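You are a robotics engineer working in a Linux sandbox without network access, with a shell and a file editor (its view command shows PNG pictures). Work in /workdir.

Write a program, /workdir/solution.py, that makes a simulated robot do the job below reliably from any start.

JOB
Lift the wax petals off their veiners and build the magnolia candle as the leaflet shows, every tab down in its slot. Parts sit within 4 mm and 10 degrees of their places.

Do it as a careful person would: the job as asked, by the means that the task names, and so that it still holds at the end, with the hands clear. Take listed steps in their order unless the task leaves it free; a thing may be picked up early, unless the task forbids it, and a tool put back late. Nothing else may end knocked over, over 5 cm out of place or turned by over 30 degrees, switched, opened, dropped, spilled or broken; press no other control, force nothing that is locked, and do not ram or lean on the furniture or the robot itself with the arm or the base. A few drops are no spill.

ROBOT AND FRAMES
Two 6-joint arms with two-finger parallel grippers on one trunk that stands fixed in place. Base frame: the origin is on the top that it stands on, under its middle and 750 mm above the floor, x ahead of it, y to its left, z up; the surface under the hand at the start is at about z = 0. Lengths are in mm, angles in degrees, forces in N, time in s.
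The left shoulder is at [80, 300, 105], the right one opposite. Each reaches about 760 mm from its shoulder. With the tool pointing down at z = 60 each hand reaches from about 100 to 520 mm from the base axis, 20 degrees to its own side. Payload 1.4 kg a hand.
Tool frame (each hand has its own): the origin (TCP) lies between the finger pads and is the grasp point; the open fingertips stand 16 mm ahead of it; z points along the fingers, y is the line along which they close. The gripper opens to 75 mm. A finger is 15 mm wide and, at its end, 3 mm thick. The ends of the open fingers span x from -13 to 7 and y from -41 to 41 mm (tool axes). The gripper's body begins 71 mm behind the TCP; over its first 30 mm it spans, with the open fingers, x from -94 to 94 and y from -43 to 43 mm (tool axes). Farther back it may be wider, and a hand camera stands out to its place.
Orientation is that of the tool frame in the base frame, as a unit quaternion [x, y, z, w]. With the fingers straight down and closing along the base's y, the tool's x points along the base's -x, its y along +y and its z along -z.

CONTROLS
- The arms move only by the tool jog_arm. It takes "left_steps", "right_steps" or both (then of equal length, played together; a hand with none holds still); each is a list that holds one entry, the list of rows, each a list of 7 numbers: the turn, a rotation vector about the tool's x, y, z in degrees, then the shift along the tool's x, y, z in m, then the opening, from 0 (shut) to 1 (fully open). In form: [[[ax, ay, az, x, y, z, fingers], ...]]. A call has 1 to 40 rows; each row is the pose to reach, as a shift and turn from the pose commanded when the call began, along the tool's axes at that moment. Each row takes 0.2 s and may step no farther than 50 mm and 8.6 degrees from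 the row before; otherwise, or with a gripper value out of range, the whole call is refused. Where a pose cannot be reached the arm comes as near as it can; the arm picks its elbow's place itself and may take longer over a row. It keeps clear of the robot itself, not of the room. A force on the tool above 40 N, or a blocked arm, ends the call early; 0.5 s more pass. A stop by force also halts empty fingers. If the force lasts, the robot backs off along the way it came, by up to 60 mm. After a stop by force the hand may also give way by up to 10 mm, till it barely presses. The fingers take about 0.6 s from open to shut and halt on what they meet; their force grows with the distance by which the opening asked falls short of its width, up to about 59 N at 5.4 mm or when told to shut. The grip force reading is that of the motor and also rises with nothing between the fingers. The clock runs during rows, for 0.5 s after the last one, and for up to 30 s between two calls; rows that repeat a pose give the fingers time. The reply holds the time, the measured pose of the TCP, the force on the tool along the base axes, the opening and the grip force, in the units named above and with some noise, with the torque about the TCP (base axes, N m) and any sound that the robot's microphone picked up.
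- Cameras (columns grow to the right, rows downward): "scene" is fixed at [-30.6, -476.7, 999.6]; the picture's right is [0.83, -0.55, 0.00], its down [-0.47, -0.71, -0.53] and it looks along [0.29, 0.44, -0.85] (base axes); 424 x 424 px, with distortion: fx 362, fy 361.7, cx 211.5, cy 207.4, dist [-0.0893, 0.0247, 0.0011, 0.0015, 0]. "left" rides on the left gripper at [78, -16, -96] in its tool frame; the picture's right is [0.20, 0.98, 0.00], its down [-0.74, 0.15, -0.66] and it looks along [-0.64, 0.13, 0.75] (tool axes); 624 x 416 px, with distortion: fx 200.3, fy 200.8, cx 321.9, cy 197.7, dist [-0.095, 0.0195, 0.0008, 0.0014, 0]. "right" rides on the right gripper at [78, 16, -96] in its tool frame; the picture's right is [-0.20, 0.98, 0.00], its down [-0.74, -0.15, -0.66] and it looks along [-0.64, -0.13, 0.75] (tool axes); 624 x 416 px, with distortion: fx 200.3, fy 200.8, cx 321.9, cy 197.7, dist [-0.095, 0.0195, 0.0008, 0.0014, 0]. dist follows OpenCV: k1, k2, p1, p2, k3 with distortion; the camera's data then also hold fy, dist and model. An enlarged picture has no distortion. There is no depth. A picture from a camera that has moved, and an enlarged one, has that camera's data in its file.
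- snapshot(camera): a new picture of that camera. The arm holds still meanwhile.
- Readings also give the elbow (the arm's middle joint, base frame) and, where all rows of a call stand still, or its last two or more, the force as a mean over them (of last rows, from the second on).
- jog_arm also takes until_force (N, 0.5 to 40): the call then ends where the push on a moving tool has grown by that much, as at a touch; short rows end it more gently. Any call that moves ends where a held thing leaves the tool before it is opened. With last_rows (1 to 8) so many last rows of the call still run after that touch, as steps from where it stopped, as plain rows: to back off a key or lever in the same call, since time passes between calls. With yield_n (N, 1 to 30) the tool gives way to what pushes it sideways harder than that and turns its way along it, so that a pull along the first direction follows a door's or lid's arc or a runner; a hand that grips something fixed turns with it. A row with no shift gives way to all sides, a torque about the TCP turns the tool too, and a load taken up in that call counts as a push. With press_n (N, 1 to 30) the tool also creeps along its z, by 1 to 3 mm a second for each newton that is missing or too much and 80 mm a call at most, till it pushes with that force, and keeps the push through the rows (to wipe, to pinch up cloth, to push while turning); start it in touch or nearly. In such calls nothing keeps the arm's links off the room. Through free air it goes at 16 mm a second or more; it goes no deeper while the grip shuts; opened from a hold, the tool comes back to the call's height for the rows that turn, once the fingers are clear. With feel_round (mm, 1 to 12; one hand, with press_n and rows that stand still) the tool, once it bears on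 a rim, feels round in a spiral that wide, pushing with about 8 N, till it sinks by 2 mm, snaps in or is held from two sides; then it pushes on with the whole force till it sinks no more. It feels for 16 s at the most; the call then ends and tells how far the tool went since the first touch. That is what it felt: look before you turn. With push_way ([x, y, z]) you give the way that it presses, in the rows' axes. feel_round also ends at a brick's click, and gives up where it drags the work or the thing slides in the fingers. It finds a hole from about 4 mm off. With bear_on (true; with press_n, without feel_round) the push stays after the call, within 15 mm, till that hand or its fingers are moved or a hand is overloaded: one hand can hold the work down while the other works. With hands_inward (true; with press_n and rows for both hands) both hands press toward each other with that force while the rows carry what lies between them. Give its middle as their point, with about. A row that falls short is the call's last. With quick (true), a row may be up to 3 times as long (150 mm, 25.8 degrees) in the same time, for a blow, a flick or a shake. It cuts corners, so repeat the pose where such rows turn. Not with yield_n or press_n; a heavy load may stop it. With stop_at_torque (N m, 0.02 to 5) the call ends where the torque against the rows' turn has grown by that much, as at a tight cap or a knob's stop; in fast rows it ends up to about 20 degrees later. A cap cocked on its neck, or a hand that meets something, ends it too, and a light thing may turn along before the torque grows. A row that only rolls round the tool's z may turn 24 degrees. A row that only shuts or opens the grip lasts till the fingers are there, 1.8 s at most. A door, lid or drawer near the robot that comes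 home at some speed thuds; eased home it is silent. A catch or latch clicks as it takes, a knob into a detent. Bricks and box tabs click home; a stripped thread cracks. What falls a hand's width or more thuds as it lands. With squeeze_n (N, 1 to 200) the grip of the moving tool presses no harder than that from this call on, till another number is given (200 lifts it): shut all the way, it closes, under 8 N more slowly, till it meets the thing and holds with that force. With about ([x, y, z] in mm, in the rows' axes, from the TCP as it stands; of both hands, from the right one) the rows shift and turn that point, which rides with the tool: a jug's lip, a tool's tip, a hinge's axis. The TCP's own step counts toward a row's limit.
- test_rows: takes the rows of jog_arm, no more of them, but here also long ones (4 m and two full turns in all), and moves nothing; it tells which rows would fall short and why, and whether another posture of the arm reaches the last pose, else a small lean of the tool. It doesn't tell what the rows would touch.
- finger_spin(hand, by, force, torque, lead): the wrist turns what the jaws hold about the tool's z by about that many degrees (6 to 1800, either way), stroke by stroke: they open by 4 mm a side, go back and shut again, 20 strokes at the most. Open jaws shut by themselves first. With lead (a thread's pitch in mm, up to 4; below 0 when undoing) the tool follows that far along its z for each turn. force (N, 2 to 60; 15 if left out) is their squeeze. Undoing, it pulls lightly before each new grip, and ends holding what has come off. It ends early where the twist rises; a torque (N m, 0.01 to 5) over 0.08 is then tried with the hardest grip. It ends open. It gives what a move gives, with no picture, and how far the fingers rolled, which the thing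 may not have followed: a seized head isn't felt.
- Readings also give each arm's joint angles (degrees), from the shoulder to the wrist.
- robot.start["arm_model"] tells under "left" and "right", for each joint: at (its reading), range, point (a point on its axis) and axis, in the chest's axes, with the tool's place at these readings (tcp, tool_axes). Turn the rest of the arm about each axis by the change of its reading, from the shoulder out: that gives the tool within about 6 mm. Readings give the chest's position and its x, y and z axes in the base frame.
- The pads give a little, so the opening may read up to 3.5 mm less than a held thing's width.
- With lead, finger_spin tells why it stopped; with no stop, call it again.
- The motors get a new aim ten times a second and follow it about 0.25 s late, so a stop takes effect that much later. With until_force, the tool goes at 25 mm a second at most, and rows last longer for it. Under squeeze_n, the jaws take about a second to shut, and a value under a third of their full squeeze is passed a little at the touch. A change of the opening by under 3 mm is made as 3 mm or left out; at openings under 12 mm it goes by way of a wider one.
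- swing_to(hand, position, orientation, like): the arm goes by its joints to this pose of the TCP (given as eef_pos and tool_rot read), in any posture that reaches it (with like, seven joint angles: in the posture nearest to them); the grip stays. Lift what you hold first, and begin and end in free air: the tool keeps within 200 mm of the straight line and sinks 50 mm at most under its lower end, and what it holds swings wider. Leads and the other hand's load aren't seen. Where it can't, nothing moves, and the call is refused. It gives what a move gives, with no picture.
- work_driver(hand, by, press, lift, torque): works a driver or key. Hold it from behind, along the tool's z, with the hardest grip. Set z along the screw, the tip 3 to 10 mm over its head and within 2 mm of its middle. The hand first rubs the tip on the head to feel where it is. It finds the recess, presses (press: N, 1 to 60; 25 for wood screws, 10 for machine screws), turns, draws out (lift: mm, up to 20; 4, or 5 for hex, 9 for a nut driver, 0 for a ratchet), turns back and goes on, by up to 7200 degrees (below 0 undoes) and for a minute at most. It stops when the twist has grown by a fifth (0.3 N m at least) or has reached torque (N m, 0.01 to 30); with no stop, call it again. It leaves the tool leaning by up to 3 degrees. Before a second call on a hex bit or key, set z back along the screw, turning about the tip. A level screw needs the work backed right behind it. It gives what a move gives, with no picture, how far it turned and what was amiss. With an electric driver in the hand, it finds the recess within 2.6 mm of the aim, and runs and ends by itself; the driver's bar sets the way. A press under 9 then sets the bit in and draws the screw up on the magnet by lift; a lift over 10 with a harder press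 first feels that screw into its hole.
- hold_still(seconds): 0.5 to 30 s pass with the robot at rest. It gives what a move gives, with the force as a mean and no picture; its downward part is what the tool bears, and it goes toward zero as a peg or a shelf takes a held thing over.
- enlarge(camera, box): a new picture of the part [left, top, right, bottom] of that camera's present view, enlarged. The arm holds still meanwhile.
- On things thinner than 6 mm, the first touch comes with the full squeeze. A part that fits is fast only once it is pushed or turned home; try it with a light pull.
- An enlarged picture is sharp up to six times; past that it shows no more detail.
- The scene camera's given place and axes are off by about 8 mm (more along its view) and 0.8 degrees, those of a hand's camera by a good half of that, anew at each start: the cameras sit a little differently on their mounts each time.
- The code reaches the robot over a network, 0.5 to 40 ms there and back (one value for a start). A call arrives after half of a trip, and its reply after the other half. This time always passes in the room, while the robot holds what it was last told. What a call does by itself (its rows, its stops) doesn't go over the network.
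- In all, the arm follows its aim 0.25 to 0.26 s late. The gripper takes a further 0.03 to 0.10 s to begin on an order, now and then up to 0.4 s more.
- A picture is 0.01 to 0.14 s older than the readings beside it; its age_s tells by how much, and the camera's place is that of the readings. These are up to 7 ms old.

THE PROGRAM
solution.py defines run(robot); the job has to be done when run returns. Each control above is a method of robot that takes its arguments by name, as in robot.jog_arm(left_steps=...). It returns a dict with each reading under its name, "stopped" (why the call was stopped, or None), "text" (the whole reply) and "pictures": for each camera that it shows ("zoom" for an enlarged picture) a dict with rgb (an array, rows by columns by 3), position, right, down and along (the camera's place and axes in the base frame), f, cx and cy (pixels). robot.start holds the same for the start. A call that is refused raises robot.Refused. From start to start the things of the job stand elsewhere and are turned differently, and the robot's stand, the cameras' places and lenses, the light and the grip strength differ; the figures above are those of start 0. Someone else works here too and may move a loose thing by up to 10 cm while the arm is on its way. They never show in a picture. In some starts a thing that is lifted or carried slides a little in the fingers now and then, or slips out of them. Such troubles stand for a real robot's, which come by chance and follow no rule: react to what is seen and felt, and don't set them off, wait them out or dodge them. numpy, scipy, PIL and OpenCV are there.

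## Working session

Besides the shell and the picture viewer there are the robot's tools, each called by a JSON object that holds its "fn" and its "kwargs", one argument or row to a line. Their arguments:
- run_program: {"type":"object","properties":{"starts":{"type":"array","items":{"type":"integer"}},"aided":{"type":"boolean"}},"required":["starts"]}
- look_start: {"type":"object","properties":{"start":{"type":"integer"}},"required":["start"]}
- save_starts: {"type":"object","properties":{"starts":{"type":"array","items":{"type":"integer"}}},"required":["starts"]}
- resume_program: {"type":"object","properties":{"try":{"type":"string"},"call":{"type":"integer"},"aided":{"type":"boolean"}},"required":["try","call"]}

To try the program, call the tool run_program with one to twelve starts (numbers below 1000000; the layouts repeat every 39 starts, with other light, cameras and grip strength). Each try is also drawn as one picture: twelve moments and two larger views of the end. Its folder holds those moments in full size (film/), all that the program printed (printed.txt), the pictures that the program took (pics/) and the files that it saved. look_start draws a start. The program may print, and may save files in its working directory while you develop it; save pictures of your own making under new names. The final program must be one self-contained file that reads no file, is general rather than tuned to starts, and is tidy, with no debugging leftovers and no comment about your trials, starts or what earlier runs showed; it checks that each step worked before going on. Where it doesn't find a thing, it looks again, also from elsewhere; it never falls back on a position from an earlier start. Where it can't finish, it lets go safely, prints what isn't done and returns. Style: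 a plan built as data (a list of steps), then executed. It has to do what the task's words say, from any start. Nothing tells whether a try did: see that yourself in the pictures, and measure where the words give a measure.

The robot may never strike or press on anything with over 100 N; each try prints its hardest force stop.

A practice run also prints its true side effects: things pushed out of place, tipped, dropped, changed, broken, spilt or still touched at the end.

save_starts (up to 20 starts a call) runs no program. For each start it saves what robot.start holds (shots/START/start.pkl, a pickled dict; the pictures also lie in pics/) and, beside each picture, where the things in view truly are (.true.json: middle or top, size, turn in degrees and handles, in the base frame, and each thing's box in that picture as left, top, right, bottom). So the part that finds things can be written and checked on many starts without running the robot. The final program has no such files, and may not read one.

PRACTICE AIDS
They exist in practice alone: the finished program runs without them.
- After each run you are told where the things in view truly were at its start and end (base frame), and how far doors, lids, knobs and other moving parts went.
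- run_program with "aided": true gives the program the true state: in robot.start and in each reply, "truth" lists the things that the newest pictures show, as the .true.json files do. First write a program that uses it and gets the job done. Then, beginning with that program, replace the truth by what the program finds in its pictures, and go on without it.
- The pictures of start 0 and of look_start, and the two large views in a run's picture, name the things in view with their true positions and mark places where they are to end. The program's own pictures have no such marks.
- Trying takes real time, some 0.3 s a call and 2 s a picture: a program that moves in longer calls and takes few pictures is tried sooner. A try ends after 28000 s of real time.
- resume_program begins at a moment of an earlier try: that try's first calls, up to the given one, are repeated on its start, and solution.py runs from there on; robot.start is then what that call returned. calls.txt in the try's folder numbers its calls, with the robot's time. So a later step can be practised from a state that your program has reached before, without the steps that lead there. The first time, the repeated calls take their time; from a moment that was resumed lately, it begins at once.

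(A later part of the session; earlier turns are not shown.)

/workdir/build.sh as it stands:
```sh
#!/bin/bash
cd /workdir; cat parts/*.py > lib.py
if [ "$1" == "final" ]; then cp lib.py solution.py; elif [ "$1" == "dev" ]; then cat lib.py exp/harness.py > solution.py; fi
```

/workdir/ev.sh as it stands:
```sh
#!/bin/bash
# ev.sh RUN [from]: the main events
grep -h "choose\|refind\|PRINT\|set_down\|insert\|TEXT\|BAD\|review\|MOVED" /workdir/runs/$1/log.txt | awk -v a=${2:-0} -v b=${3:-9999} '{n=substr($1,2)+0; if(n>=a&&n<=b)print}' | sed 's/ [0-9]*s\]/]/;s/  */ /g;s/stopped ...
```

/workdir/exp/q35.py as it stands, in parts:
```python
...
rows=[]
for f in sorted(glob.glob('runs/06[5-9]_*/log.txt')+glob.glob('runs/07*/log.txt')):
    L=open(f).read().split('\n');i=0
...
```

{"fn": "run_program", "kwargs": {
  "starts": [145,146,154,155,156,157,158,159,160,161,162,163],
  "aided": true
}}

```text
start 145: the program ran to its end; ended at 1310 s after 748 calls; force stops 0; side effects: none; picture: runs/073_start145/film.png
truly, at the start (base frame, mm): large white petal middle [612.0, 98.0, 2.0], turned 74.0 degrees; large white petal middle [179.0, -245.0, 2.0], turned 106.0 degrees; large white petal middle [393.0, 295.0, 2.0], turned -59.0 degrees; large white petal middle [466.0, -79.0, 2.0], turned -176.0 degrees; large white petal middle [372.0, 157.0, 15.0], turned 9.0 degrees; small pink petal middle [154.0, -358.0, 2.0], turned -111.0 degrees; small pink petal middle [139.0, -574.0, 2.0], turned -82.0 degrees; small pink petal middle [410.0, -307.0, 2.0], turned -64.0 degrees; small pink petal middle [320.0, -271.0, 2.0], turned -35.0 degrees; small pink petal middle [371.0, -619.0, 2.0], turned -106.0 degrees; yellow candle heart middle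 [194.0, -414.0, 26.0], turned -23.0 degrees; small casting veiner middle [267.0, -495.0, 22.0], turned 0.0 degrees; small casting veiner middle [267.0, -410.0, 22.0], turned 0.0 degrees; large casting veiner middle [397.0, 154.0, 19.0], turned -3.0 degrees; large casting veiner middle [274.0, 185.0, 19.0], turned 0.0 degrees; peg block middle [395.0, -525.0, 8.0], turned -90.0 degrees
truly, at the end (base frame, mm): large white petal middle [385.0, -119.0, 39.0], turned 36.0 degrees; large white petal middle [316.0, -97.0, 39.0], turned 108.0 degrees; large white petal middle [316.0, -213.0, 39.0], turned -108.0 degrees; large white petal middle [274.0, -155.0, 39.0], turned -180.0 degrees; large white petal middle [385.0, -191.0, 39.0], turned -36.0 degrees; small pink petal middle [306.0, -134.0, 52.0], turned 144.0 degrees; small pink petal middle [346.0, -121.0, 52.0], turned 72.0 degrees; small pink petal middle [306.0, -176.0, 52.0], turned -144.0 degrees; small pink petal middle [346.0, -189.0, 52.0], turned -72.0 degrees; small pink petal middle [371.0, -155.0, 52.0], turned 0.0 degrees; yellow candle heart middle [335.0, -155.0, 50.0], turned 157.0 degrees; small casting veiner middle [267.0, -410.0, 22.0], turned 0.0 degrees; small casting veiner middle [267.0, -325.0, 22.0], turned 0.0 degrees; small casting veiner middle [267.0, -495.0, 22.0], turned 0.0 degrees; large casting veiner middle [274.0, 185.0, 19.0], turned 0.0 degrees; small casting veiner middle [392.0, -440.0, 22.0], turned 0.0 degrees
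seat white petal 5 of 5: the white petal isn't where it was
The magnolia candle is built.

start 146: the program ran to its end; ended at 1360 s after 767 calls; force stops 0; side effects: none; picture: runs/073_start146/film.png
truly, at the start (base frame, mm): large white petal middle [464.0, 67.0, 2.0], turned -141.0 degrees; large white petal middle [147.0, 179.0, 2.0], turned -142.0 degrees; large white petal middle [248.0, 458.0, 3.0], turned 26.0 degrees; large white petal middle [375.0, 431.0, 2.0], turned 128.0 degrees; large white petal middle [495.0, 301.0, 27.0], turned 9.0 degrees; small pink petal middle [64.0, -125.0, 2.0], turned 121.0 degrees; small pink petal middle [448.0, -50.0, 2.0], turned -148.0 degrees; small pink petal middle [303.0, -407.0, 2.0], turned -57.0 degrees; small pink petal middle [163.0, -148.0, 2.0], turned 160.0 degrees; small pink petal middle [300.0, -44.0, 2.0], turned 119.0 degrees; yellow candle heart middle [197.0, -344.0, 26.0], turned 175.0 degrees; peg block middle [395.0, -325.0, 8.0], turned -90.0 degrees; small casting veiner middle [392.0, -240.0, 22.0], turned 0.0 degrees; large casting veiner middle [260.0, 417.0, 19.0], turned 37.0 degrees; small casting veiner middle [267.0, -295.0, 22.0], turned 0.0 degrees; small casting veiner middle [392.0, -155.0, 22.0], turned 0.0 degrees
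truly, at the end (base frame, mm): large white petal middle [316.0, 104.0, 39.0], turned 108.0 degrees; large white petal middle [385.0, 81.0, 39.0], turned 36.0 degrees; large white petal middle [273.0, 45.0, 39.0], turned 180.0 degrees; large white petal middle [385.0, 9.0, 39.0], turned -36.0 degrees; large white petal middle [317.0, -14.0, 39.0], turned -108.0 degrees; small pink petal middle [371.0, 45.0, 52.0], turned 0.0 degrees; small pink petal middle [306.0, 24.0, 52.0], turned -144.0 degrees; small pink petal middle [306.0, 66.0, 52.0], turned 144.0 degrees; small pink petal middle [346.0, 11.0, 52.0], turned -72.0 degrees; small pink petal middle [347.0, 79.0, 52.0], turned 72.0 degrees; yellow candle heart middle [335.0, 45.0, 50.0], turned -63.0 degrees; large casting veiner middle [260.0, 417.0, 19.0], turned 37.0 degrees; large casting veiner middle [274.0, 300.0, 19.0], turned 0.0 degrees; small casting veiner middle [267.0, -295.0, 22.0], turned 0.0 degrees; large casting veiner middle [274.0, 215.0, 19.0], turned 0.0 degrees; small casting veiner middle [267.0, -210.0, 22.0], turned 0.0 degrees
seat white petal 5 of 5: something is in the left hand's way
seat pink petal 4 of 5: the right arm stopped short: stopped in row 7 (right hand): the held thing left the tool; the commanded pose is now the measured one
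seat pink petal 4 of 5: the fingers missed the pink petal
The magnolia candle is built.

start 154: the program ran to its end; ended at 1444 s after 864 calls; force stops 0; side effects: none; picture: runs/073_start154/film.png
truly, at the start (base frame, mm): large white petal middle [284.0, 15.0, 27.0], turned 0.0 degrees; large white petal middle [174.0, -92.0, 2.0], turned -66.0 degrees; large white petal middle [182.0, 82.0, 2.0], turned -30.0 degrees; large white petal middle [377.0, -30.0, 2.0], turned 134.0 degrees; large white petal middle [509.0, 156.0, 2.0], turned 106.0 degrees; small pink petal middle [352.0, -289.0, 2.0], turned -11.0 degrees; small pink petal middle [124.0, -469.0, 2.0], turned 122.0 degrees; small pink petal middle [246.0, -255.0, 2.0], turned 4.0 degrees; small pink petal middle [476.0, -79.0, 2.0], turned 0.0 degrees; small pink petal middle [477.0, -209.0, 2.0], turned 44.0 degrees; yellow candle heart middle [469.0, -484.0, 26.0], turned -165.0 degrees; small casting veiner middle [392.0, -355.0, 22.0], turned 0.0 degrees; small casting veiner middle [267.0, -325.0, 22.0], turned 0.0 degrees; small casting veiner middle [392.0, -440.0, 22.0], turned 0.0 degrees; flower base middle [335.0, -155.0, 18.0], turned -90.0 degrees; large casting veiner middle [274.0, 185.0, 19.0], turned 0.0 degrees
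truly, at the end (base frame, mm): large white petal middle [385.0, -192.0, 39.0], turned -36.0 degrees; large white petal middle [386.0, -121.0, 39.0], turned 36.0 degrees; large white petal middle [317.0, -97.0, 39.0], turned 108.0 degrees; large white petal middle [316.0, -214.0, 39.0], turned -108.0 degrees; large white petal middle [274.0, -155.0, 39.0], turned 180.0 degrees; small pink petal middle [371.0, -156.0, 52.0], turned 0.0 degrees; small pink petal middle [346.0, -121.0, 52.0], turned 72.0 degrees; small pink petal middle [346.0, -190.0, 52.0], turned -72.0 degrees; small pink petal middle [306.0, -176.0, 52.0], turned -144.0 degrees; small pink petal middle [306.0, -134.0, 52.0], turned 144.0 degrees; yellow candle heart middle [335.0, -155.0, 50.0], turned 93.0 degrees; small casting veiner middle [267.0, -410.0, 22.0], turned 0.0 degrees; small casting veiner middle [267.0, -495.0, 22.0], turned 0.0 degrees; small casting veiner middle [267.0, -325.0, 22.0], turned 0.0 degrees; large casting veiner middle [274.0, 185.0, 19.0], turned 0.0 degrees; small casting veiner middle [392.0, -440.0, 22.0], turned 0.0 degrees
seat pink petal 1 of 5: the right arm stopped short: stopped in row 11 (right hand): the held thing left the tool; the commanded pose is now the measured one
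seat pink petal 2 of 5: something is in the left hand's way
seat pink petal 2 of 5: the pink petal isn't where it was
The magnolia candle is built.

start 155: the program ran to its end; ended at 1074 s after 669 calls; force stops 0; side effects: none; picture: runs/073_start155/film.png
truly, at the start (base frame, mm): large white petal middle [182.0, -22.0, 2.0], turned -99.0 degrees; large white petal middle [115.0, 177.0, 2.0], turned -179.0 degrees; large white petal middle [489.0, 334.0, 2.0], turned 125.0 degrees; large white petal middle [322.0, 376.0, 2.0], turned 109.0 degrees; large white petal middle [123.0, 74.0, 2.0], turned 12.0 degrees; small pink petal middle [73.0, -74.0, 2.0], turned -165.0 degrees; small pink petal middle [508.0, -376.0, 2.0], turned -137.0 degrees; small pink petal middle [139.0, -192.0, 2.0], turned 112.0 degrees; small pink petal middle [380.0, 69.0, 2.0], turned 102.0 degrees; small pink petal middle [348.0, -160.0, 2.0], turned 74.0 degrees; yellow candle heart middle [273.0, -155.0, 26.0], turned -20.0 degrees; small casting veiner middle [392.0, -255.0, 22.0], turned 0.0 degrees; small casting veiner middle [392.0, -340.0, 22.0], turned 0.0 degrees; large casting veiner middle [399.0, 230.0, 19.0], turned 0.0 degrees; large casting veiner middle [274.0, 285.0, 19.0], turned 0.0 degrees; small casting veiner middle [267.0, -310.0, 22.0], turned 0.0 degrees
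truly, at the end (base frame, mm): large white petal middle [385.0, -91.0, 39.0], turned -36.0 degrees; large white petal middle [274.0, -55.0, 39.0], turned -180.0 degrees; large white petal middle [316.0, 3.0, 39.0], turned 108.0 degrees; large white petal middle [316.0, -113.0, 39.0], turned -108.0 degrees; large white petal middle [385.0, -19.0, 39.0], turned 36.0 degrees; small pink petal middle [346.0, -89.0, 52.0], turned -72.0 degrees; small pink petal middle [306.0, -34.0, 52.0], turned 144.0 degrees; small pink petal middle [371.0, -55.0, 52.0], turned 0.0 degrees; small pink petal middle [306.0, -76.0, 52.0], turned -144.0 degrees; small pink petal middle [346.0, -21.0, 52.0], turned 72.0 degrees; yellow candle heart middle [335.0, -55.0, 50.0], turned -22.0 degrees; small casting veiner middle [267.0, -395.0, 22.0], turned 0.0 degrees; small casting veiner middle [267.0, -310.0, 22.0], turned 0.0 degrees; large casting veiner middle [274.0, 285.0, 19.0], turned 0.0 degrees; small casting veiner middle [267.0, -225.0, 22.0], turned 0.0 degrees; peg block middle [395.0, -425.0, 8.0], turned -90.0 degrees
The magnolia candle is built.

start 156: the program ran to its end; ended at 1190 s after 712 calls; force stops 0; side effects: none; picture: runs/073_start156/film.png
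truly, at the start (base frame, mm): large white petal middle [193.0, 114.0, 2.0], turned 24.0 degrees; large white petal middle [171.0, 290.0, 5.0], turned 96.0 degrees; large white petal middle [296.0, 485.0, 2.0], turned -126.0 degrees; large white petal middle [479.0, 293.0, 2.0], turned 84.0 degrees; large white petal middle [463.0, 111.0, 2.0], turned 150.0 degrees; small pink petal middle [456.0, -45.0, 2.0], turned -165.0 degrees; small pink petal middle [242.0, 24.0, 2.0], turned 12.0 degrees; small pink petal middle [253.0, -343.0, 2.0], turned 84.0 degrees; small pink petal middle [338.0, -51.0, 2.0], turned 81.0 degrees; small pink petal middle [153.0, -120.0, 2.0], turned 80.0 degrees; yellow candle heart middle [501.0, -409.0, 26.0], turned 30.0 degrees; peg block middle [395.0, -325.0, 8.0], turned -90.0 degrees; large casting veiner middle [399.0, 330.0, 19.0], turned 0.0 degrees; large casting veiner middle [399.0, 245.0, 19.0], turned 0.0 degrees; small casting veiner middle [392.0, -240.0, 22.0], turned 0.0 degrees; small casting veiner middle [267.0, -295.0, 22.0], turned 0.0 degrees
truly, at the end (base frame, mm): large white petal middle [385.0, 81.0, 39.0], turned 36.0 degrees; large white petal middle [385.0, 9.0, 39.0], turned -36.0 degrees; large white petal middle [316.0, 103.0, 39.0], turned 108.0 degrees; large white petal middle [316.0, -14.0, 39.0], turned -108.0 degrees; large white petal middle [273.0, 45.0, 39.0], turned -180.0 degrees; small pink petal middle [306.0, 66.0, 52.0], turned 144.0 degrees; small pink petal middle [347.0, 11.0, 52.0], turned -72.0 degrees; small pink petal middle [346.0, 79.0, 52.0], turned 72.0 degrees; small pink petal middle [371.0, 45.0, 52.0], turned 0.0 degrees; small pink petal middle [306.0, 24.0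, 52.0], turned -144.0 degrees; yellow candle heart middle [335.0, 45.0, 50.0], turned 93.0 degrees; large casting veiner middle [274.0, 385.0, 19.0], turned 0.0 degrees; large casting veiner middle [215.0, 300.0, 19.0], turned -13.0 degrees; small casting veiner middle [267.0, -295.0, 22.0], turned 0.0 degrees; large casting veiner middle [274.0, 215.0, 19.0], turned 0.0 degrees; large casting veiner middle [399.0, 330.0, 19.0], turned 0.0 degrees
The magnolia candle is built.

start 157: the program ran to its end; ended at 1116 s after 646 calls; force stops 0; side effects: none; picture: runs/073_start157/film.png
truly, at the start (base frame, mm): large white petal middle [168.0, 114.0, 2.0], turned 175.0 degrees; large white petal middle [139.0, 198.0, 2.0], turned 155.0 degrees; large white petal middle [168.0, 401.0, 2.0], turned 38.0 degrees; large white petal middle [480.0, 334.0, 2.0], turned 89.0 degrees; large white petal middle [452.0, 145.0, 2.0], turned 121.0 degrees; small pink petal middle [223.0, -61.0, 2.0], turned -167.0 degrees; small pink petal middle [231.0, 15.0, 2.0], turned -96.0 degrees; small pink petal middle [131.0, -182.0, 2.0], turned -81.0 degrees; small pink petal middle [409.0, -66.0, 2.0], turned 20.0 degrees; small pink petal middle [463.0, -398.0, 2.0], turned -65.0 degrees; yellow candle heart middle [253.0, -378.0, 26.0], turned -134.0 degrees; large casting veiner middle [399.0, 330.0, 19.0], turned 0.0 degrees; large casting veiner middle [399.0, 245.0, 19.0], turned 0.0 degrees; peg block middle [395.0, -325.0, 8.0], turned -90.0 degrees; small casting veiner middle [392.0, -240.0, 22.0], turned 0.0 degrees; large casting veiner middle [274.0, 300.0, 19.0], turned 0.0 degrees
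truly, at the end (base frame, mm): large white petal middle [385.0, 81.0, 39.0], turned 36.0 degrees; large white petal middle [316.0, 104.0, 39.0], turned 108.0 degrees; large white petal middle [316.0, -14.0, 39.0], turned -108.0 degrees; large white petal middle [385.0, 9.0, 39.0], turned -36.0 degrees; large white petal middle [273.0, 45.0, 39.0], turned -180.0 degrees; small pink petal middle [306.0, 66.0, 52.0], turned 144.0 degrees; small pink petal middle [371.0, 45.0, 52.0], turned 0.0 degrees; small pink petal middle [346.0, 79.0, 52.0], turned 72.0 degrees; small pink petal middle [306.0, 24.0, 52.0], turned -144.0 degrees; small pink petal middle [347.0, 11.0, 52.0], turned -72.0 degrees; yellow candle heart middle [335.0, 45.0, 50.0], turned 44.0 degrees; large casting veiner middle [274.0, 385.0, 19.0], turned 0.0 degrees; small casting veiner middle [267.0, -295.0, 22.0], turned 0.0 degrees; large casting veiner middle [274.0, 300.0, 19.0], turned 0.0 degrees; small casting veiner middle [267.0, -210.0, 22.0], turned 0.0 degrees; large casting veiner middle [274.0, 215.0, 19.0], turned 0.0 degrees
The magnolia candle is built.

start 158: the program ran to its end; ended at 1177 s after 719 calls; force stops 0; side effects: none; picture: runs/073_start158/film.png
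truly, at the start (base frame, mm): large white petal middle [171.0, 236.0, 2.0], turned 47.0 degrees; large white petal middle [176.0, 409.0, 2.0], turned 159.0 degrees; large white petal middle [142.0, 554.0, 2.0], turned 16.0 degrees; large white petal middle [489.0, 429.0, 2.0], turned -18.0 degrees; large white petal middle [476.0, 219.0, 2.0], turned -92.0 degrees; small pink petal middle [235.0, -284.0, 2.0], turned 81.0 degrees; small pink petal middle [267.0, 252.0, 2.0], turned 172.0 degrees; small pink petal middle [173.0, -37.0, 2.0], turned 158.0 degrees; small pink petal middle [464.0, 59.0, 2.0], turned 157.0 degrees; small pink petal middle [359.0, -277.0, 2.0], turned 73.0 degrees; yellow candle heart middle [371.0, 54.0, 26.0], turned 14.0 degrees; large casting veiner middle [399.0, 345.0, 19.0], turned 0.0 degrees; peg block middle [395.0, -225.0, 8.0], turned -90.0 degrees; large casting veiner middle [274.0, 315.0, 19.0], turned 0.0 degrees; large casting veiner middle [399.0, 430.0, 19.0], turned 0.0 degrees; flower base middle [335.0, 145.0, 18.0], turned -90.0 degrees
truly, at the end (base frame, mm): large white petal middle [385.0, 181.0, 39.0], turned 36.0 degrees; large white petal middle [316.0, 87.0, 39.0], turned -108.0 degrees; large white petal middle [385.0, 109.0, 39.0], turned -36.0 degrees; large white petal middle [316.0, 204.0, 39.0], turned 108.0 degrees; large white petal middle [274.0, 145.0, 39.0], turned 180.0 degrees; small pink petal middle [371.0, 145.0, 52.0], turned 0.0 degrees; small pink petal middle [346.0, 111.0, 52.0], turned -72.0 degrees; small pink petal middle [306.0, 124.0, 52.0], turned -144.0 degrees; small pink petal middle [306.0, 166.0, 52.0], turned 144.0 degrees; small pink petal middle [346.0, 179.0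, 52.0], turned 72.0 degrees; yellow candle heart middle [335.0, 145.0, 50.0], turned -47.0 degrees; large casting veiner middle [274.0, 400.0, 19.0], turned 0.0 degrees; large casting veiner middle [274.0, 485.0, 19.0], turned 0.0 degrees; large casting veiner middle [274.0, 315.0, 19.0], turned 0.0 degrees; small casting veiner middle [267.0, -195.0, 22.0], turned 0.0 degrees; large casting veiner middle [399.0, 430.0, 19.0], turned 0.0 degrees
The magnolia candle is built.

start 159: the program ran to its end; ended at 1586 s after 901 calls; force stops 0; side effects: none; picture: runs/073_start159/film.png
truly, at the start (base frame, mm): large white petal middle [273.0, 126.0, 27.0], turned 3.0 degrees; large white petal middle [240.0, 209.0, 27.0], turned -7.0 degrees; large white petal middle [374.0, 338.0, 2.0], turned 60.0 degrees; large white petal middle [212.0, 13.0, 2.0], turned 121.0 degrees; large white petal middle [463.0, -27.0, 2.0], turned -77.0 degrees; small pink petal middle [460.0, -370.0, 2.0], turned -167.0 degrees; small pink petal middle [465.0, -146.0, 2.0], turned 95.0 degrees; small pink petal middle [353.0, -173.0, 2.0], turned -171.0 degrees; small pink petal middle [197.0, -372.0, 2.0], turned -104.0 degrees; small pink petal middle [181.0, -95.0, 2.0], turned 79.0 degrees; yellow candle heart middle [445.0, -284.0, 26.0], turned -85.0 degrees; small casting veiner middle [392.0, -255.0, 22.0], turned 0.0 degrees; small casting veiner middle [392.0, -340.0, 22.0], turned 0.0 degrees; large casting veiner middle [399.0, 230.0, 19.0], turned 0.0 degrees; large casting veiner middle [274.0, 285.0, 19.0], turned 0.0 degrees; small casting veiner middle [267.0, -310.0, 22.0], turned 0.0 degrees
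truly, at the end (base frame, mm): large white petal middle [316.0, 4.0, 39.0], turned 108.0 degrees; large white petal middle [274.0, -55.0, 39.0], turned -180.0 degrees; large white petal middle [316.0, -113.0, 39.0], turned -108.0 degrees; large white petal middle [385.0, -19.0, 39.0], turned 36.0 degrees; large white petal middle [385.0, -91.0, 39.0], turned -36.0 degrees; small pink petal middle [347.0, -89.0, 52.0], turned -72.0 degrees; small pink petal middle [306.0, -76.0, 52.0], turned -144.0 degrees; small pink petal middle [306.0, -34.0, 52.0], turned 144.0 degrees; small pink petal middle [346.0, -21.0, 52.0], turned 72.0 degrees; small pink petal middle [371.0, -55.0, 52.0], turned 0.0 degrees; yellow candle heart middle [335.0, -55.0, 50.0], turned -61.0 degrees; small casting veiner middle [267.0, -395.0, 22.0], turned 0.0 degrees; small casting veiner middle [267.0, -310.0, 22.0], turned 0.0 degrees; small casting veiner middle [267.0, -225.0, 22.0], turned 0.0 degrees; peg block middle [395.0, -425.0, 8.0], turned -90.0 degrees; large casting veiner middle [230.0, 211.0, 19.0], turned -7.0 degrees
seat pink petal 3 of 5: the right arm stopped short: stopped in row 9 (right hand): the held thing left the tool; the commanded pose is now the measured one
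seat pink petal 3 of 5: the pink petal isn't where it was
seat pink petal 3 of 5: the left arm stopped short: stopped in row 17 (left hand): the held thing left the tool; the commanded pose is now the measured one
seat pink petal 4 of 5: the right arm stopped short: stopped in row 7 (right hand): the held thing left the tool; the commanded pose is now the measured one
The magnolia candle is built.

start 160: the program ran to its end; ended at 1148 s after 679 calls; force stops 0; side effects: none; picture: runs/073_start160/film.png
truly, at the start (base frame, mm): large white petal middle [413.0, 190.0, 2.0], turned 49.0 degrees; large white petal middle [400.0, 470.0, 2.0], turned -29.0 degrees; large white petal middle [418.0, 293.0, 2.0], turned -134.0 degrees; large white petal middle [327.0, 366.0, 27.0], turned -4.0 degrees; small pink petal middle [443.0, -229.0, 2.0], turned -119.0 degrees; small pink petal middle [401.0, -17.0, 2.0], turned 86.0 degrees; small pink petal middle [392.0, -350.0, 2.0], turned 175.0 degrees; small pink petal middle [433.0, -134.0, 2.0], turned 40.0 degrees; small pink petal middle [100.0, 32.0, 2.0], turned 84.0 degrees; yellow candle heart middle [103.0, -157.0, 26.0], turned -82.0 degrees; large casting veiner middle [349.0, 295.0, 19.0], turned 0.0 degrees; peg block middle [345.0, -275.0, 8.0], turned -90.0 degrees; large casting veiner middle [317.0, 366.0, 19.0], turned -4.0 degrees; small casting veiner middle [342.0, -190.0, 22.0], turned 0.0 degrees; large casting veiner middle [224.0, 265.0, 19.0], turned 0.0 degrees; large casting veiner middle [224.0, 350.0, 19.0], turned 0.0 degrees
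truly, at the end (base frame, mm): large white petal middle [335.0, 131.0, 39.0], turned 36.0 degrees; large white petal middle [335.0, 59.0, 39.0], turned -36.0 degrees; large white petal middle [266.0, 153.0, 39.0], turned 108.0 degrees; large white petal middle [223.0, 95.0, 39.0], turned -180.0 degrees; large white petal middle [266.0, 36.0, 39.0], turned -108.0 degrees; small pink petal middle [256.0, 74.0, 52.0], turned -144.0 degrees; small pink petal middle [256.0, 116.0, 52.0], turned 144.0 degrees; small pink petal middle [296.0, 61.0, 52.0], turned -72.0 degrees; small pink petal middle [321.0, 95.0, 52.0], turned 0.0 degrees; small pink petal middle [296.0, 129.0, 52.0], turned 72.0 degrees; yellow candle heart middle [285.0, 95.0, 50.0], turned -62.0 degrees; large casting veiner middle [144.0, 456.0, 19.0], turned 24.0 degrees; large casting veiner middle [224.0, 350.0, 19.0], turned 0.0 degrees; large casting veiner middle [317.0, 367.0, 19.0], turned -5.0 degrees; small casting veiner middle [217.0, -245.0, 22.0], turned 0.0 degrees; large casting veiner middle [224.0, 265.0, 19.0], turned 0.0 degrees
The magnolia candle is built.

start 161: the program ran to its end; ended at 1343 s after 756 calls; force stops 0; side effects: none; picture: runs/073_start161/film.png
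truly, at the start (base frame, mm): large white petal middle [323.0, -38.0, 2.0], turned -121.0 degrees; large white petal middle [303.0, 92.0, 27.0], turned 2.0 degrees; large white petal middle [505.0, 156.0, 2.0], turned 166.0 degrees; large white petal middle [116.0, 147.0, 2.0], turned 93.0 degrees; large white petal middle [167.0, 11.0, 2.0], turned 158.0 degrees; small pink petal middle [343.0, -283.0, 2.0], turned -166.0 degrees; small pink petal middle [540.0, -510.0, 2.0], turned 148.0 degrees; small pink petal middle [142.0, -473.0, 2.0], turned 121.0 degrees; small pink petal middle [428.0, -601.0, 2.0], turned 162.0 degrees; small pink petal middle [544.0, -401.0, 2.0], turned 108.0 degrees; small casting veiner middle [267.0, -495.0, 22.0], turned 0.0 degrees; large casting veiner middle [274.0, 185.0, 19.0], turned 0.0 degrees; large casting veiner middle [399.0, 130.0, 19.0], turned 0.0 degrees; small casting veiner middle [267.0, -410.0, 22.0], turned 0.0 degrees; large casting veiner middle [293.0, 92.0, 19.0], turned 2.0 degrees; peg block middle [395.0, -525.0, 8.0], turned -90.0 degrees
truly, at the end (base frame, mm): large white petal middle [316.0, -97.0, 39.0], turned 108.0 degrees; large white petal middle [385.0, -119.0, 39.0], turned 36.0 degrees; large white petal middle [316.0, -213.0, 39.0], turned -108.0 degrees; large white petal middle [274.0, -155.0, 39.0], turned -180.0 degrees; large white petal middle [385.0, -191.0, 39.0], turned -36.0 degrees; small pink petal middle [306.0, -176.0, 52.0], turned -144.0 degrees; small pink petal middle [371.0, -155.0, 52.0], turned 0.0 degrees; small pink petal middle [306.0, -134.0, 52.0], turned 144.0 degrees; small pink petal middle [346.0, -121.0, 52.0], turned 72.0 degrees; small pink petal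 middle [346.0, -189.0, 52.0], turned -72.0 degrees; yellow candle heart middle [335.0, -155.0, 50.0], turned 28.0 degrees; small casting veiner middle [267.0, -410.0, 22.0], turned 0.0 degrees; small casting veiner middle [267.0, -325.0, 22.0], turned 0.0 degrees; small casting veiner middle [267.0, -495.0, 22.0], turned 0.0 degrees; large casting veiner middle [274.0, 185.0, 19.0], turned 0.0 degrees; small casting veiner middle [392.0, -440.0, 22.0], turned 0.0 degrees
seat pink petal 2 of 5: the pink petal isn't where it was
The magnolia candle is built.

start 162: the program ran to its end; ended at 1467 s after 865 calls; force stops 0; side effects: none; picture: runs/073_start162/film.png
truly, at the start (base frame, mm): large white petal middle [171.0, 188.0, 2.0], turned 53.0 degrees; large white petal middle [456.0, 35.0, 2.0], turned 97.0 degrees; large white petal middle [238.0, 385.0, 27.0], turned 16.0 degrees; large white petal middle [440.0, 177.0, 2.0], turned 101.0 degrees; large white petal middle [304.0, 480.0, 2.0], turned 147.0 degrees; small pink petal middle [435.0, -76.0, 2.0], turned -110.0 degrees; small pink petal middle [559.0, -354.0, 2.0], turned -131.0 degrees; small pink petal middle [499.0, -228.0, 2.0], turned -103.0 degrees; small pink petal middle [197.0, 32.0, 2.0], turned -116.0 degrees; small pink petal middle [146.0, -54.0, 2.0], turned -135.0 degrees; yellow candle heart middle [470.0, -267.0, 26.0], turned -179.0 degrees; large casting veiner middle [399.0, 330.0, 19.0], turned 0.0 degrees; large casting veiner middle [399.0, 245.0, 19.0], turned 0.0 degrees; peg block middle [395.0, -325.0, 8.0], turned -90.0 degrees; small casting veiner middle [392.0, -240.0, 22.0], turned 0.0 degrees; large casting veiner middle [274.0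, 300.0, 19.0], turned 0.0 degrees
truly, at the end (base frame, mm): large white petal middle [316.0, 103.0, 39.0], turned 108.0 degrees; large white petal middle [273.0, 45.0, 39.0], turned -180.0 degrees; large white petal middle [316.0, -13.0, 39.0], turned -108.0 degrees; large white petal middle [385.0, 81.0, 39.0], turned 36.0 degrees; large white petal middle [385.0, 9.0, 39.0], turned -36.0 degrees; small pink petal middle [346.0, 11.0, 52.0], turned -72.0 degrees; small pink petal middle [306.0, 24.0, 52.0], turned -144.0 degrees; small pink petal middle [346.0, 79.0, 52.0], turned 72.0 degrees; small pink petal middle [306.0, 66.0, 52.0], turned 144.0 degrees; small pink petal middle [371.0, 45.0, 52.0], turned 0.0 degrees; yellow candle heart middle [335.0, 45.0, 50.0], turned -118.0 degrees; large casting veiner middle [229.0, 382.0, 19.0], turned 16.0 degrees; large casting veiner middle [274.0, 300.0, 19.0], turned 0.0 degrees; small casting veiner middle [267.0, -295.0, 22.0], turned 0.0 degrees; large casting veiner middle [274.0, 215.0, 19.0], turned 0.0 degrees; small casting veiner middle [267.0, -210.0, 22.0], turned 0.0 degrees
seat pink petal 1 of 5: the pink petal is still not seated
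The magnolia candle is built.

start 163: the program ran to its end; ended at 1266 s after 725 calls; force stops 0; side effects: none; picture: runs/073_start163/film.png
truly, at the start (base frame, mm): large white petal middle [263.0, -11.0, 10.0], turned 90.0 degrees; large white petal middle [250.0, 206.0, 18.0], turned 49.0 degrees; large white petal middle [457.0, -242.0, 2.0], turned 74.0 degrees; large white petal middle [477.0, 197.0, 2.0], turned -70.0 degrees; small pink petal middle [186.0, -284.0, 2.0], turned -153.0 degrees; small pink petal middle [125.0, -431.0, 2.0], turned 63.0 degrees; small pink petal middle [170.0, -542.0, 2.0], turned -13.0 degrees; small pink petal middle [494.0, -525.0, 2.0], turned 116.0 degrees; small pink petal middle [448.0, -385.0, 2.0], turned -175.0 degrees; yellow candle heart middle [354.0, -579.0, 26.0], turned -129.0 degrees; small casting veiner middle [267.0, -495.0, 22.0], turned 0.0 degrees; large casting veiner middle [263.0, 217.0, 19.0], turned 28.0 degrees; large casting veiner middle [399.0, 130.0, 19.0], turned 0.0 degrees; small casting veiner middle [267.0, -410.0, 22.0], turned 0.0 degrees; large casting veiner middle [274.0, 100.0, 19.0], turned 0.0 degrees; peg block middle [395.0, -525.0, 8.0], turned -90.0 degrees
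truly, at the end (base frame, mm): large white petal middle [316.0, -97.0, 39.0], turned 108.0 degrees; large white petal middle [316.0, -213.0, 39.0], turned -108.0 degrees; large white petal middle [385.0, -191.0, 39.0], turned -36.0 degrees; large white petal middle [385.0, -119.0, 39.0], turned 36.0 degrees; large white petal middle [273.0, -155.0, 39.0], turned 180.0 degrees; small pink petal middle [306.0, -176.0, 52.0], turned -144.0 degrees; small pink petal middle [346.0, -121.0, 52.0], turned 72.0 degrees; small pink petal middle [306.0, -134.0, 52.0], turned 144.0 degrees; small pink petal middle [346.0, -189.0, 52.0], turned -72.0 degrees; small pink petal middle [371.0, -155.0, 52.0], turned 0.0 degrees; yellow candle heart middle [335.0, -155.0, 50.0], turned 94.0 degrees; small casting veiner middle [267.0, -410.0, 22.0], turned 0.0 degrees; small casting veiner middle [267.0, -495.0, 22.0], turned 0.0 degrees; small casting veiner middle [267.0, -325.0, 22.0], turned 0.0 degrees; large casting veiner middle [263.0, 217.0, 19.0], turned 28.0 degrees; small casting veiner middle [392.0, -440.0, 22.0], turned 0.0 degrees
seat pink petal 5 of 5: something is in the right hand's way
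The magnolia candle is built.
```

```bash
cd /workdir && ./build.sh final; cp -r parts src/parts_073; sed -i "s#runs/06\[5-9\]_\*/log.txt')+glob.glob('runs/07\*/log.txt')#runs/073_*/log.txt')#" exp/q35.py; python3 exp/q35.py; for s in 145 146 $(seq 154 163); do grep -h "MOVED\|thud\|crack\|blocked\|Traceback" runs/073_start$s/log.txt | sed "s/^/$s /" | cut -c1-160 | tail -3; done; W=170 ./ev.sh 073_start162 | tail -44
```

```text
147
073_start145 627 pink 4 r A 28  F [ 1.3 -0.1 -2.4] | T [ 3.5 -1.  -4.1] dg [-2.2  0.2  1.8]
073_start145 729 pink 0 r A 28  T [ 2.6  0.6 -5.9] dg [-1.4  0.3  0.8]
073_start154 489 pink 4 l A 34 FAIL F [-0.6  0.1  1.4] | F [ 0.3  0.8 -1.9] | F [ 2.1 -0.  -2.4] dg [-2.1 -0.3  1.4]
073_start155 279 white 0 r A 32  T [-1.9 -0.1 -7.3] dg [0.1 0.  0.4]
073_start156 431 heart 0 r A 14  F [ 0.3 -0.2 -0.5] | T [-0.4  0.1 -7.7] dg [-0.  -0.   0.4]
073_start159 621 pink 4 l A 34  T [ 1.9  0.6 -5. ] dg [-3.8 -0.2 -1. ]
073_start159 770 pink 0 r A 34  T [ 1.9 -0.8 -3.3] dg [-4.5  0.2 -3.6]
073_start162 620 pink 2 r B 23  F [ 0.1 -0.1  0.8] | T [-0.8  1.  -4. ] dg [-0.2  0.1  0.2]
073_start162 832 pink 3 l A 28  T [ 1.8 -0.1 -6.3] dg [-1.3 -0.   0.8]
white A 24 dg [0.1 0.  0.1] [0.2 0.1 0.2] foot at entry [-0.6  0.  -5.2] [0.5 0.3 1.9]
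white B 36 dg [-0.3 -0.   0. ] [0.7 0.1 1.3] foot at entry [ 0.3  0.1 -5.7] [0.5 0.4 1.9]
pink A 46 dg [-1.2  0.1  0.4] [0.8 0.2 0.7] foot at entry [ 0.2  0.1 -4.8] [0.9 0.4 1.6]
pink B 27 dg [0.2 0.1 0.5] [0.8 0.2 0.5] foot at entry [-0.4  0.  -4.4] [0.4 0.6 1.4]
heart A 9 dg [-0.1 -0.1  0.5] [0.4 0.5 0.7] foot at entry [-0.3 -0.1 -6. ] [0.4 0.4 1.8]
heart B 3 dg [ 0.1 -0.2  1. ] [0.3 0.6 0.6] foot at entry [-0.2 -0.2 -4.3] [0.2 0.5 1.9]
160 [314 539s] MOVED large casting veiner [150. 455.  19.] -> [147. 455.  19.] total 3.00 mm 1.00 deg
160 [315 540s] MOVED large casting veiner [147. 455.  19.] -> [144. 456.  19.] total 6.08 mm 3.00 deg
[327] C heart None [ 464 -267 12] right B phi 0 side 0 cost 1 left 1.0
[343] insert 0 heart right B phi -0 side 0
[361] C pink None [197 52 10] right B phi 22 side 0 cost 8 left 8.1
[375] set_down [116 120 7] yaw -60 tilt 59 roll 0.0
[385] C pink None [119 118 16] right B phi 22 side 0 cost 8 left 8.1
[399] set_down [182 52 7] yaw -90 tilt 59 roll 0.0
[405] C pink None [181 50 15] right B phi 22 side 0 cost 8 left 8.1
[418] set_down [116 128 7] yaw -60 tilt 59 roll 0.0
[428] C pink None [116 128 16] right B phi 22 side 0 cost 8 left 8.1
[442] set_down [174 56 7] yaw -90 tilt 59 roll 0.0
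[452] C pink None [174 54 14] right B phi 22 side 0 cost 8 left 8.1
[461] set_down [116 128 7] yaw -60 tilt 59 roll 0.0
[471] C pink None [118 128 13] right B phi 22 side 0 cost 8 left 8.1
[485] set_down [178 56 7] yaw -90 tilt 59 roll 0.0
[494] C pink None [178 54 15] right B phi 22 side 0 cost 8 left 8.1
[507] set_down [116 128 7] yaw -60 tilt 59 roll 0.0
[517] C pink None [118 129 12] right B phi 22 side 0 cost 8 left 8.1
[531] set_down [178 56 7] yaw -90 tilt 59 roll 0.0
[535] PRINT seat pink 1 of 5: the pink is still not seated
[536] review 6
[540] C pink None [174 55 10 ] right B phi 22 side 0 cost 8 left 8.1
[553] set_down [116 128 7] yaw -60 tilt 59 roll 0.0
[563] C pink None [120 129 13] right B phi 22 side 0 cost 8 left 8.1
[577] set_down [178 56 7] yaw -90 tilt 59 roll 0.0
[583] C pink None [177 53 15 ] right B phi 22 side 0 cost 8 left 8.1
[596] set_down [116 128 7] yaw -60 tilt 59 roll 0.0
[606] C pink None [119 126 13] right B phi 22 side 0 cost 8 left 8.1
[620] insert 2 pink right B phi 23 side -1
[653] C pink None [ 498 -205 7] right A phi 40 side 0 cost 5 left 5.5
[666] insert 1 pink right A phi 41 side 0
[686] C pink None [435 -53 8] right B phi 40 side 0 cost 5 left 4.0
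[695] set_down [208 135 7] yaw -150 tilt 59 roll 0.0
[705] C pink None [207 135 18] left A phi 34 side 0 cost 4 left 4.2
[722] insert 4 pink left A phi 33 side -1
[740] C pink None [153 -37 10] left A phi 64 side 0 cost 4 left 2.9
[750] set_down [208 135 7] yaw -150 tilt 59 roll 0.0
[757] C pink None [209 136 9] left A phi 34 side 0 cost 3 left 3.0
[770] insert 0 pink left A phi 34 side 1
[789] C pink None [ 570 -337 8] right B phi 34 side 0 cost 3 left 1.6
[805] set_down [199 144 7] yaw -120 tilt 59 roll 0.0
[815] C pink None [199 146 13] left A phi 28 side 0 cost 1 left 1.8
[832] insert 3 pink left A phi 28 side 0
[861] review 11
[865] PRINT The magnolia candle is built.
```

```bash
cd /workdir && W=150 ./ev.sh 073_start159 | tail -42
```

```text
[419] C pink None [245 41 15] right B phi 22 side 0 cost 10 left 10.3
[432] set_down [ 264 -175 7] yaw 150 tilt 59 roll 0.0
[439] C pink None [ 265 -175 8] right B phi 22 side 0 cost 10 left 10.3
[452] insert 2 pink right B phi 21 side -1
[465] C pink None [ 210 -354 9] right A phi 28 side 0 cost 7 left 7.8
[475] insert 1 pink right A phi 28 side 1
[489] C pink None [ 489 -369 7] right B phi 46 side 0 cost 7 left 6.7
[498] PRINT seat pink 3 of 5: the right arm held thing left the tool
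[501] review 8
[514] C pink None [ 184 -116 10] left B phi 52 side 0 cost 8 left 6.7
[521] PRINT seat pink 3 of 5: the pink isn't where it was
[522] review 8
[532] C pink None [ 85 -108 15] left A phi 34 side 0 cost 7 left 6.7
[545] insert 4 pink left A phi 34 side 1
[547] PRINT seat pink 3 of 5: the left arm held thing left the tool
[550] review 8
[581] C pink None [ 477 -170 8] right B phi 60 side -20 TAB cost 10 left 6.7
[592] set_down [208 83 7] yaw -150 tilt 59 roll 0.0
[607] C pink None [206 82 12] left A phi 34 side 0 cost 6 left 6.7
[621] insert 4 pink left A phi 34 side 0
[641] C pink 4 [ 5 -17 36] right B phi -38 side 0 cost 5 left 5.2
[664] insert 3 pink right B phi -38 side 1
[685] C pink None [ 150 -122 15 ] left B phi -167 side 0 TAB cost 7 left 2.8
[700] set_down [ 220 -148 51] yaw -60 tilt 117 roll 0.0
[712] C pink None [ 201 -112 11 ] right B phi 34 side 0 cost 4 left 2.8
[725] set_down [212 70 7] yaw 180 tilt 59 roll 0.0
[735] C pink None [209 70 13] right B phi 34 side 0 cost 4 left 2.8
[744] set_down [168 -51 7] yaw -60 tilt 59 roll 0.0
[748] PRINT seat pink 4 of 5: the right arm held thing left the tool
[751] review 9
[761] C pink None [172 -51 10] right A phi 34 side 0 cost 3 left 2.8
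[770] insert 0 pink right A phi 34 side -1
[786] C pink None [ 485 -370 6] right B phi 54 side -20 PUSH [37 0 0] cost 6 left 1.5
[804] C pink None [ 489 -366 6] right B phi 59 side 0 PUSH [33 58 0 ] cost 7 left 1.5
[818] C pink None [ 487 -301 8] right B phi 34 side 0 cost 2 left 1.5
[829] set_down [212 70 7] yaw 180 tilt 59 roll 0.0
[839] C pink None [209 71 13] right B phi 28 side 0 cost 2 left 1.6
[853] set_down [154 184 7] yaw -90 tilt 59 roll 0.0
[864] C pink None [153 181 16] left A phi 40 side 0 cost 1 left 1.5
[877] insert 4 pink left A phi 40 side 0
[897] review 11
[901] PRINT The magnolia candle is built.
```

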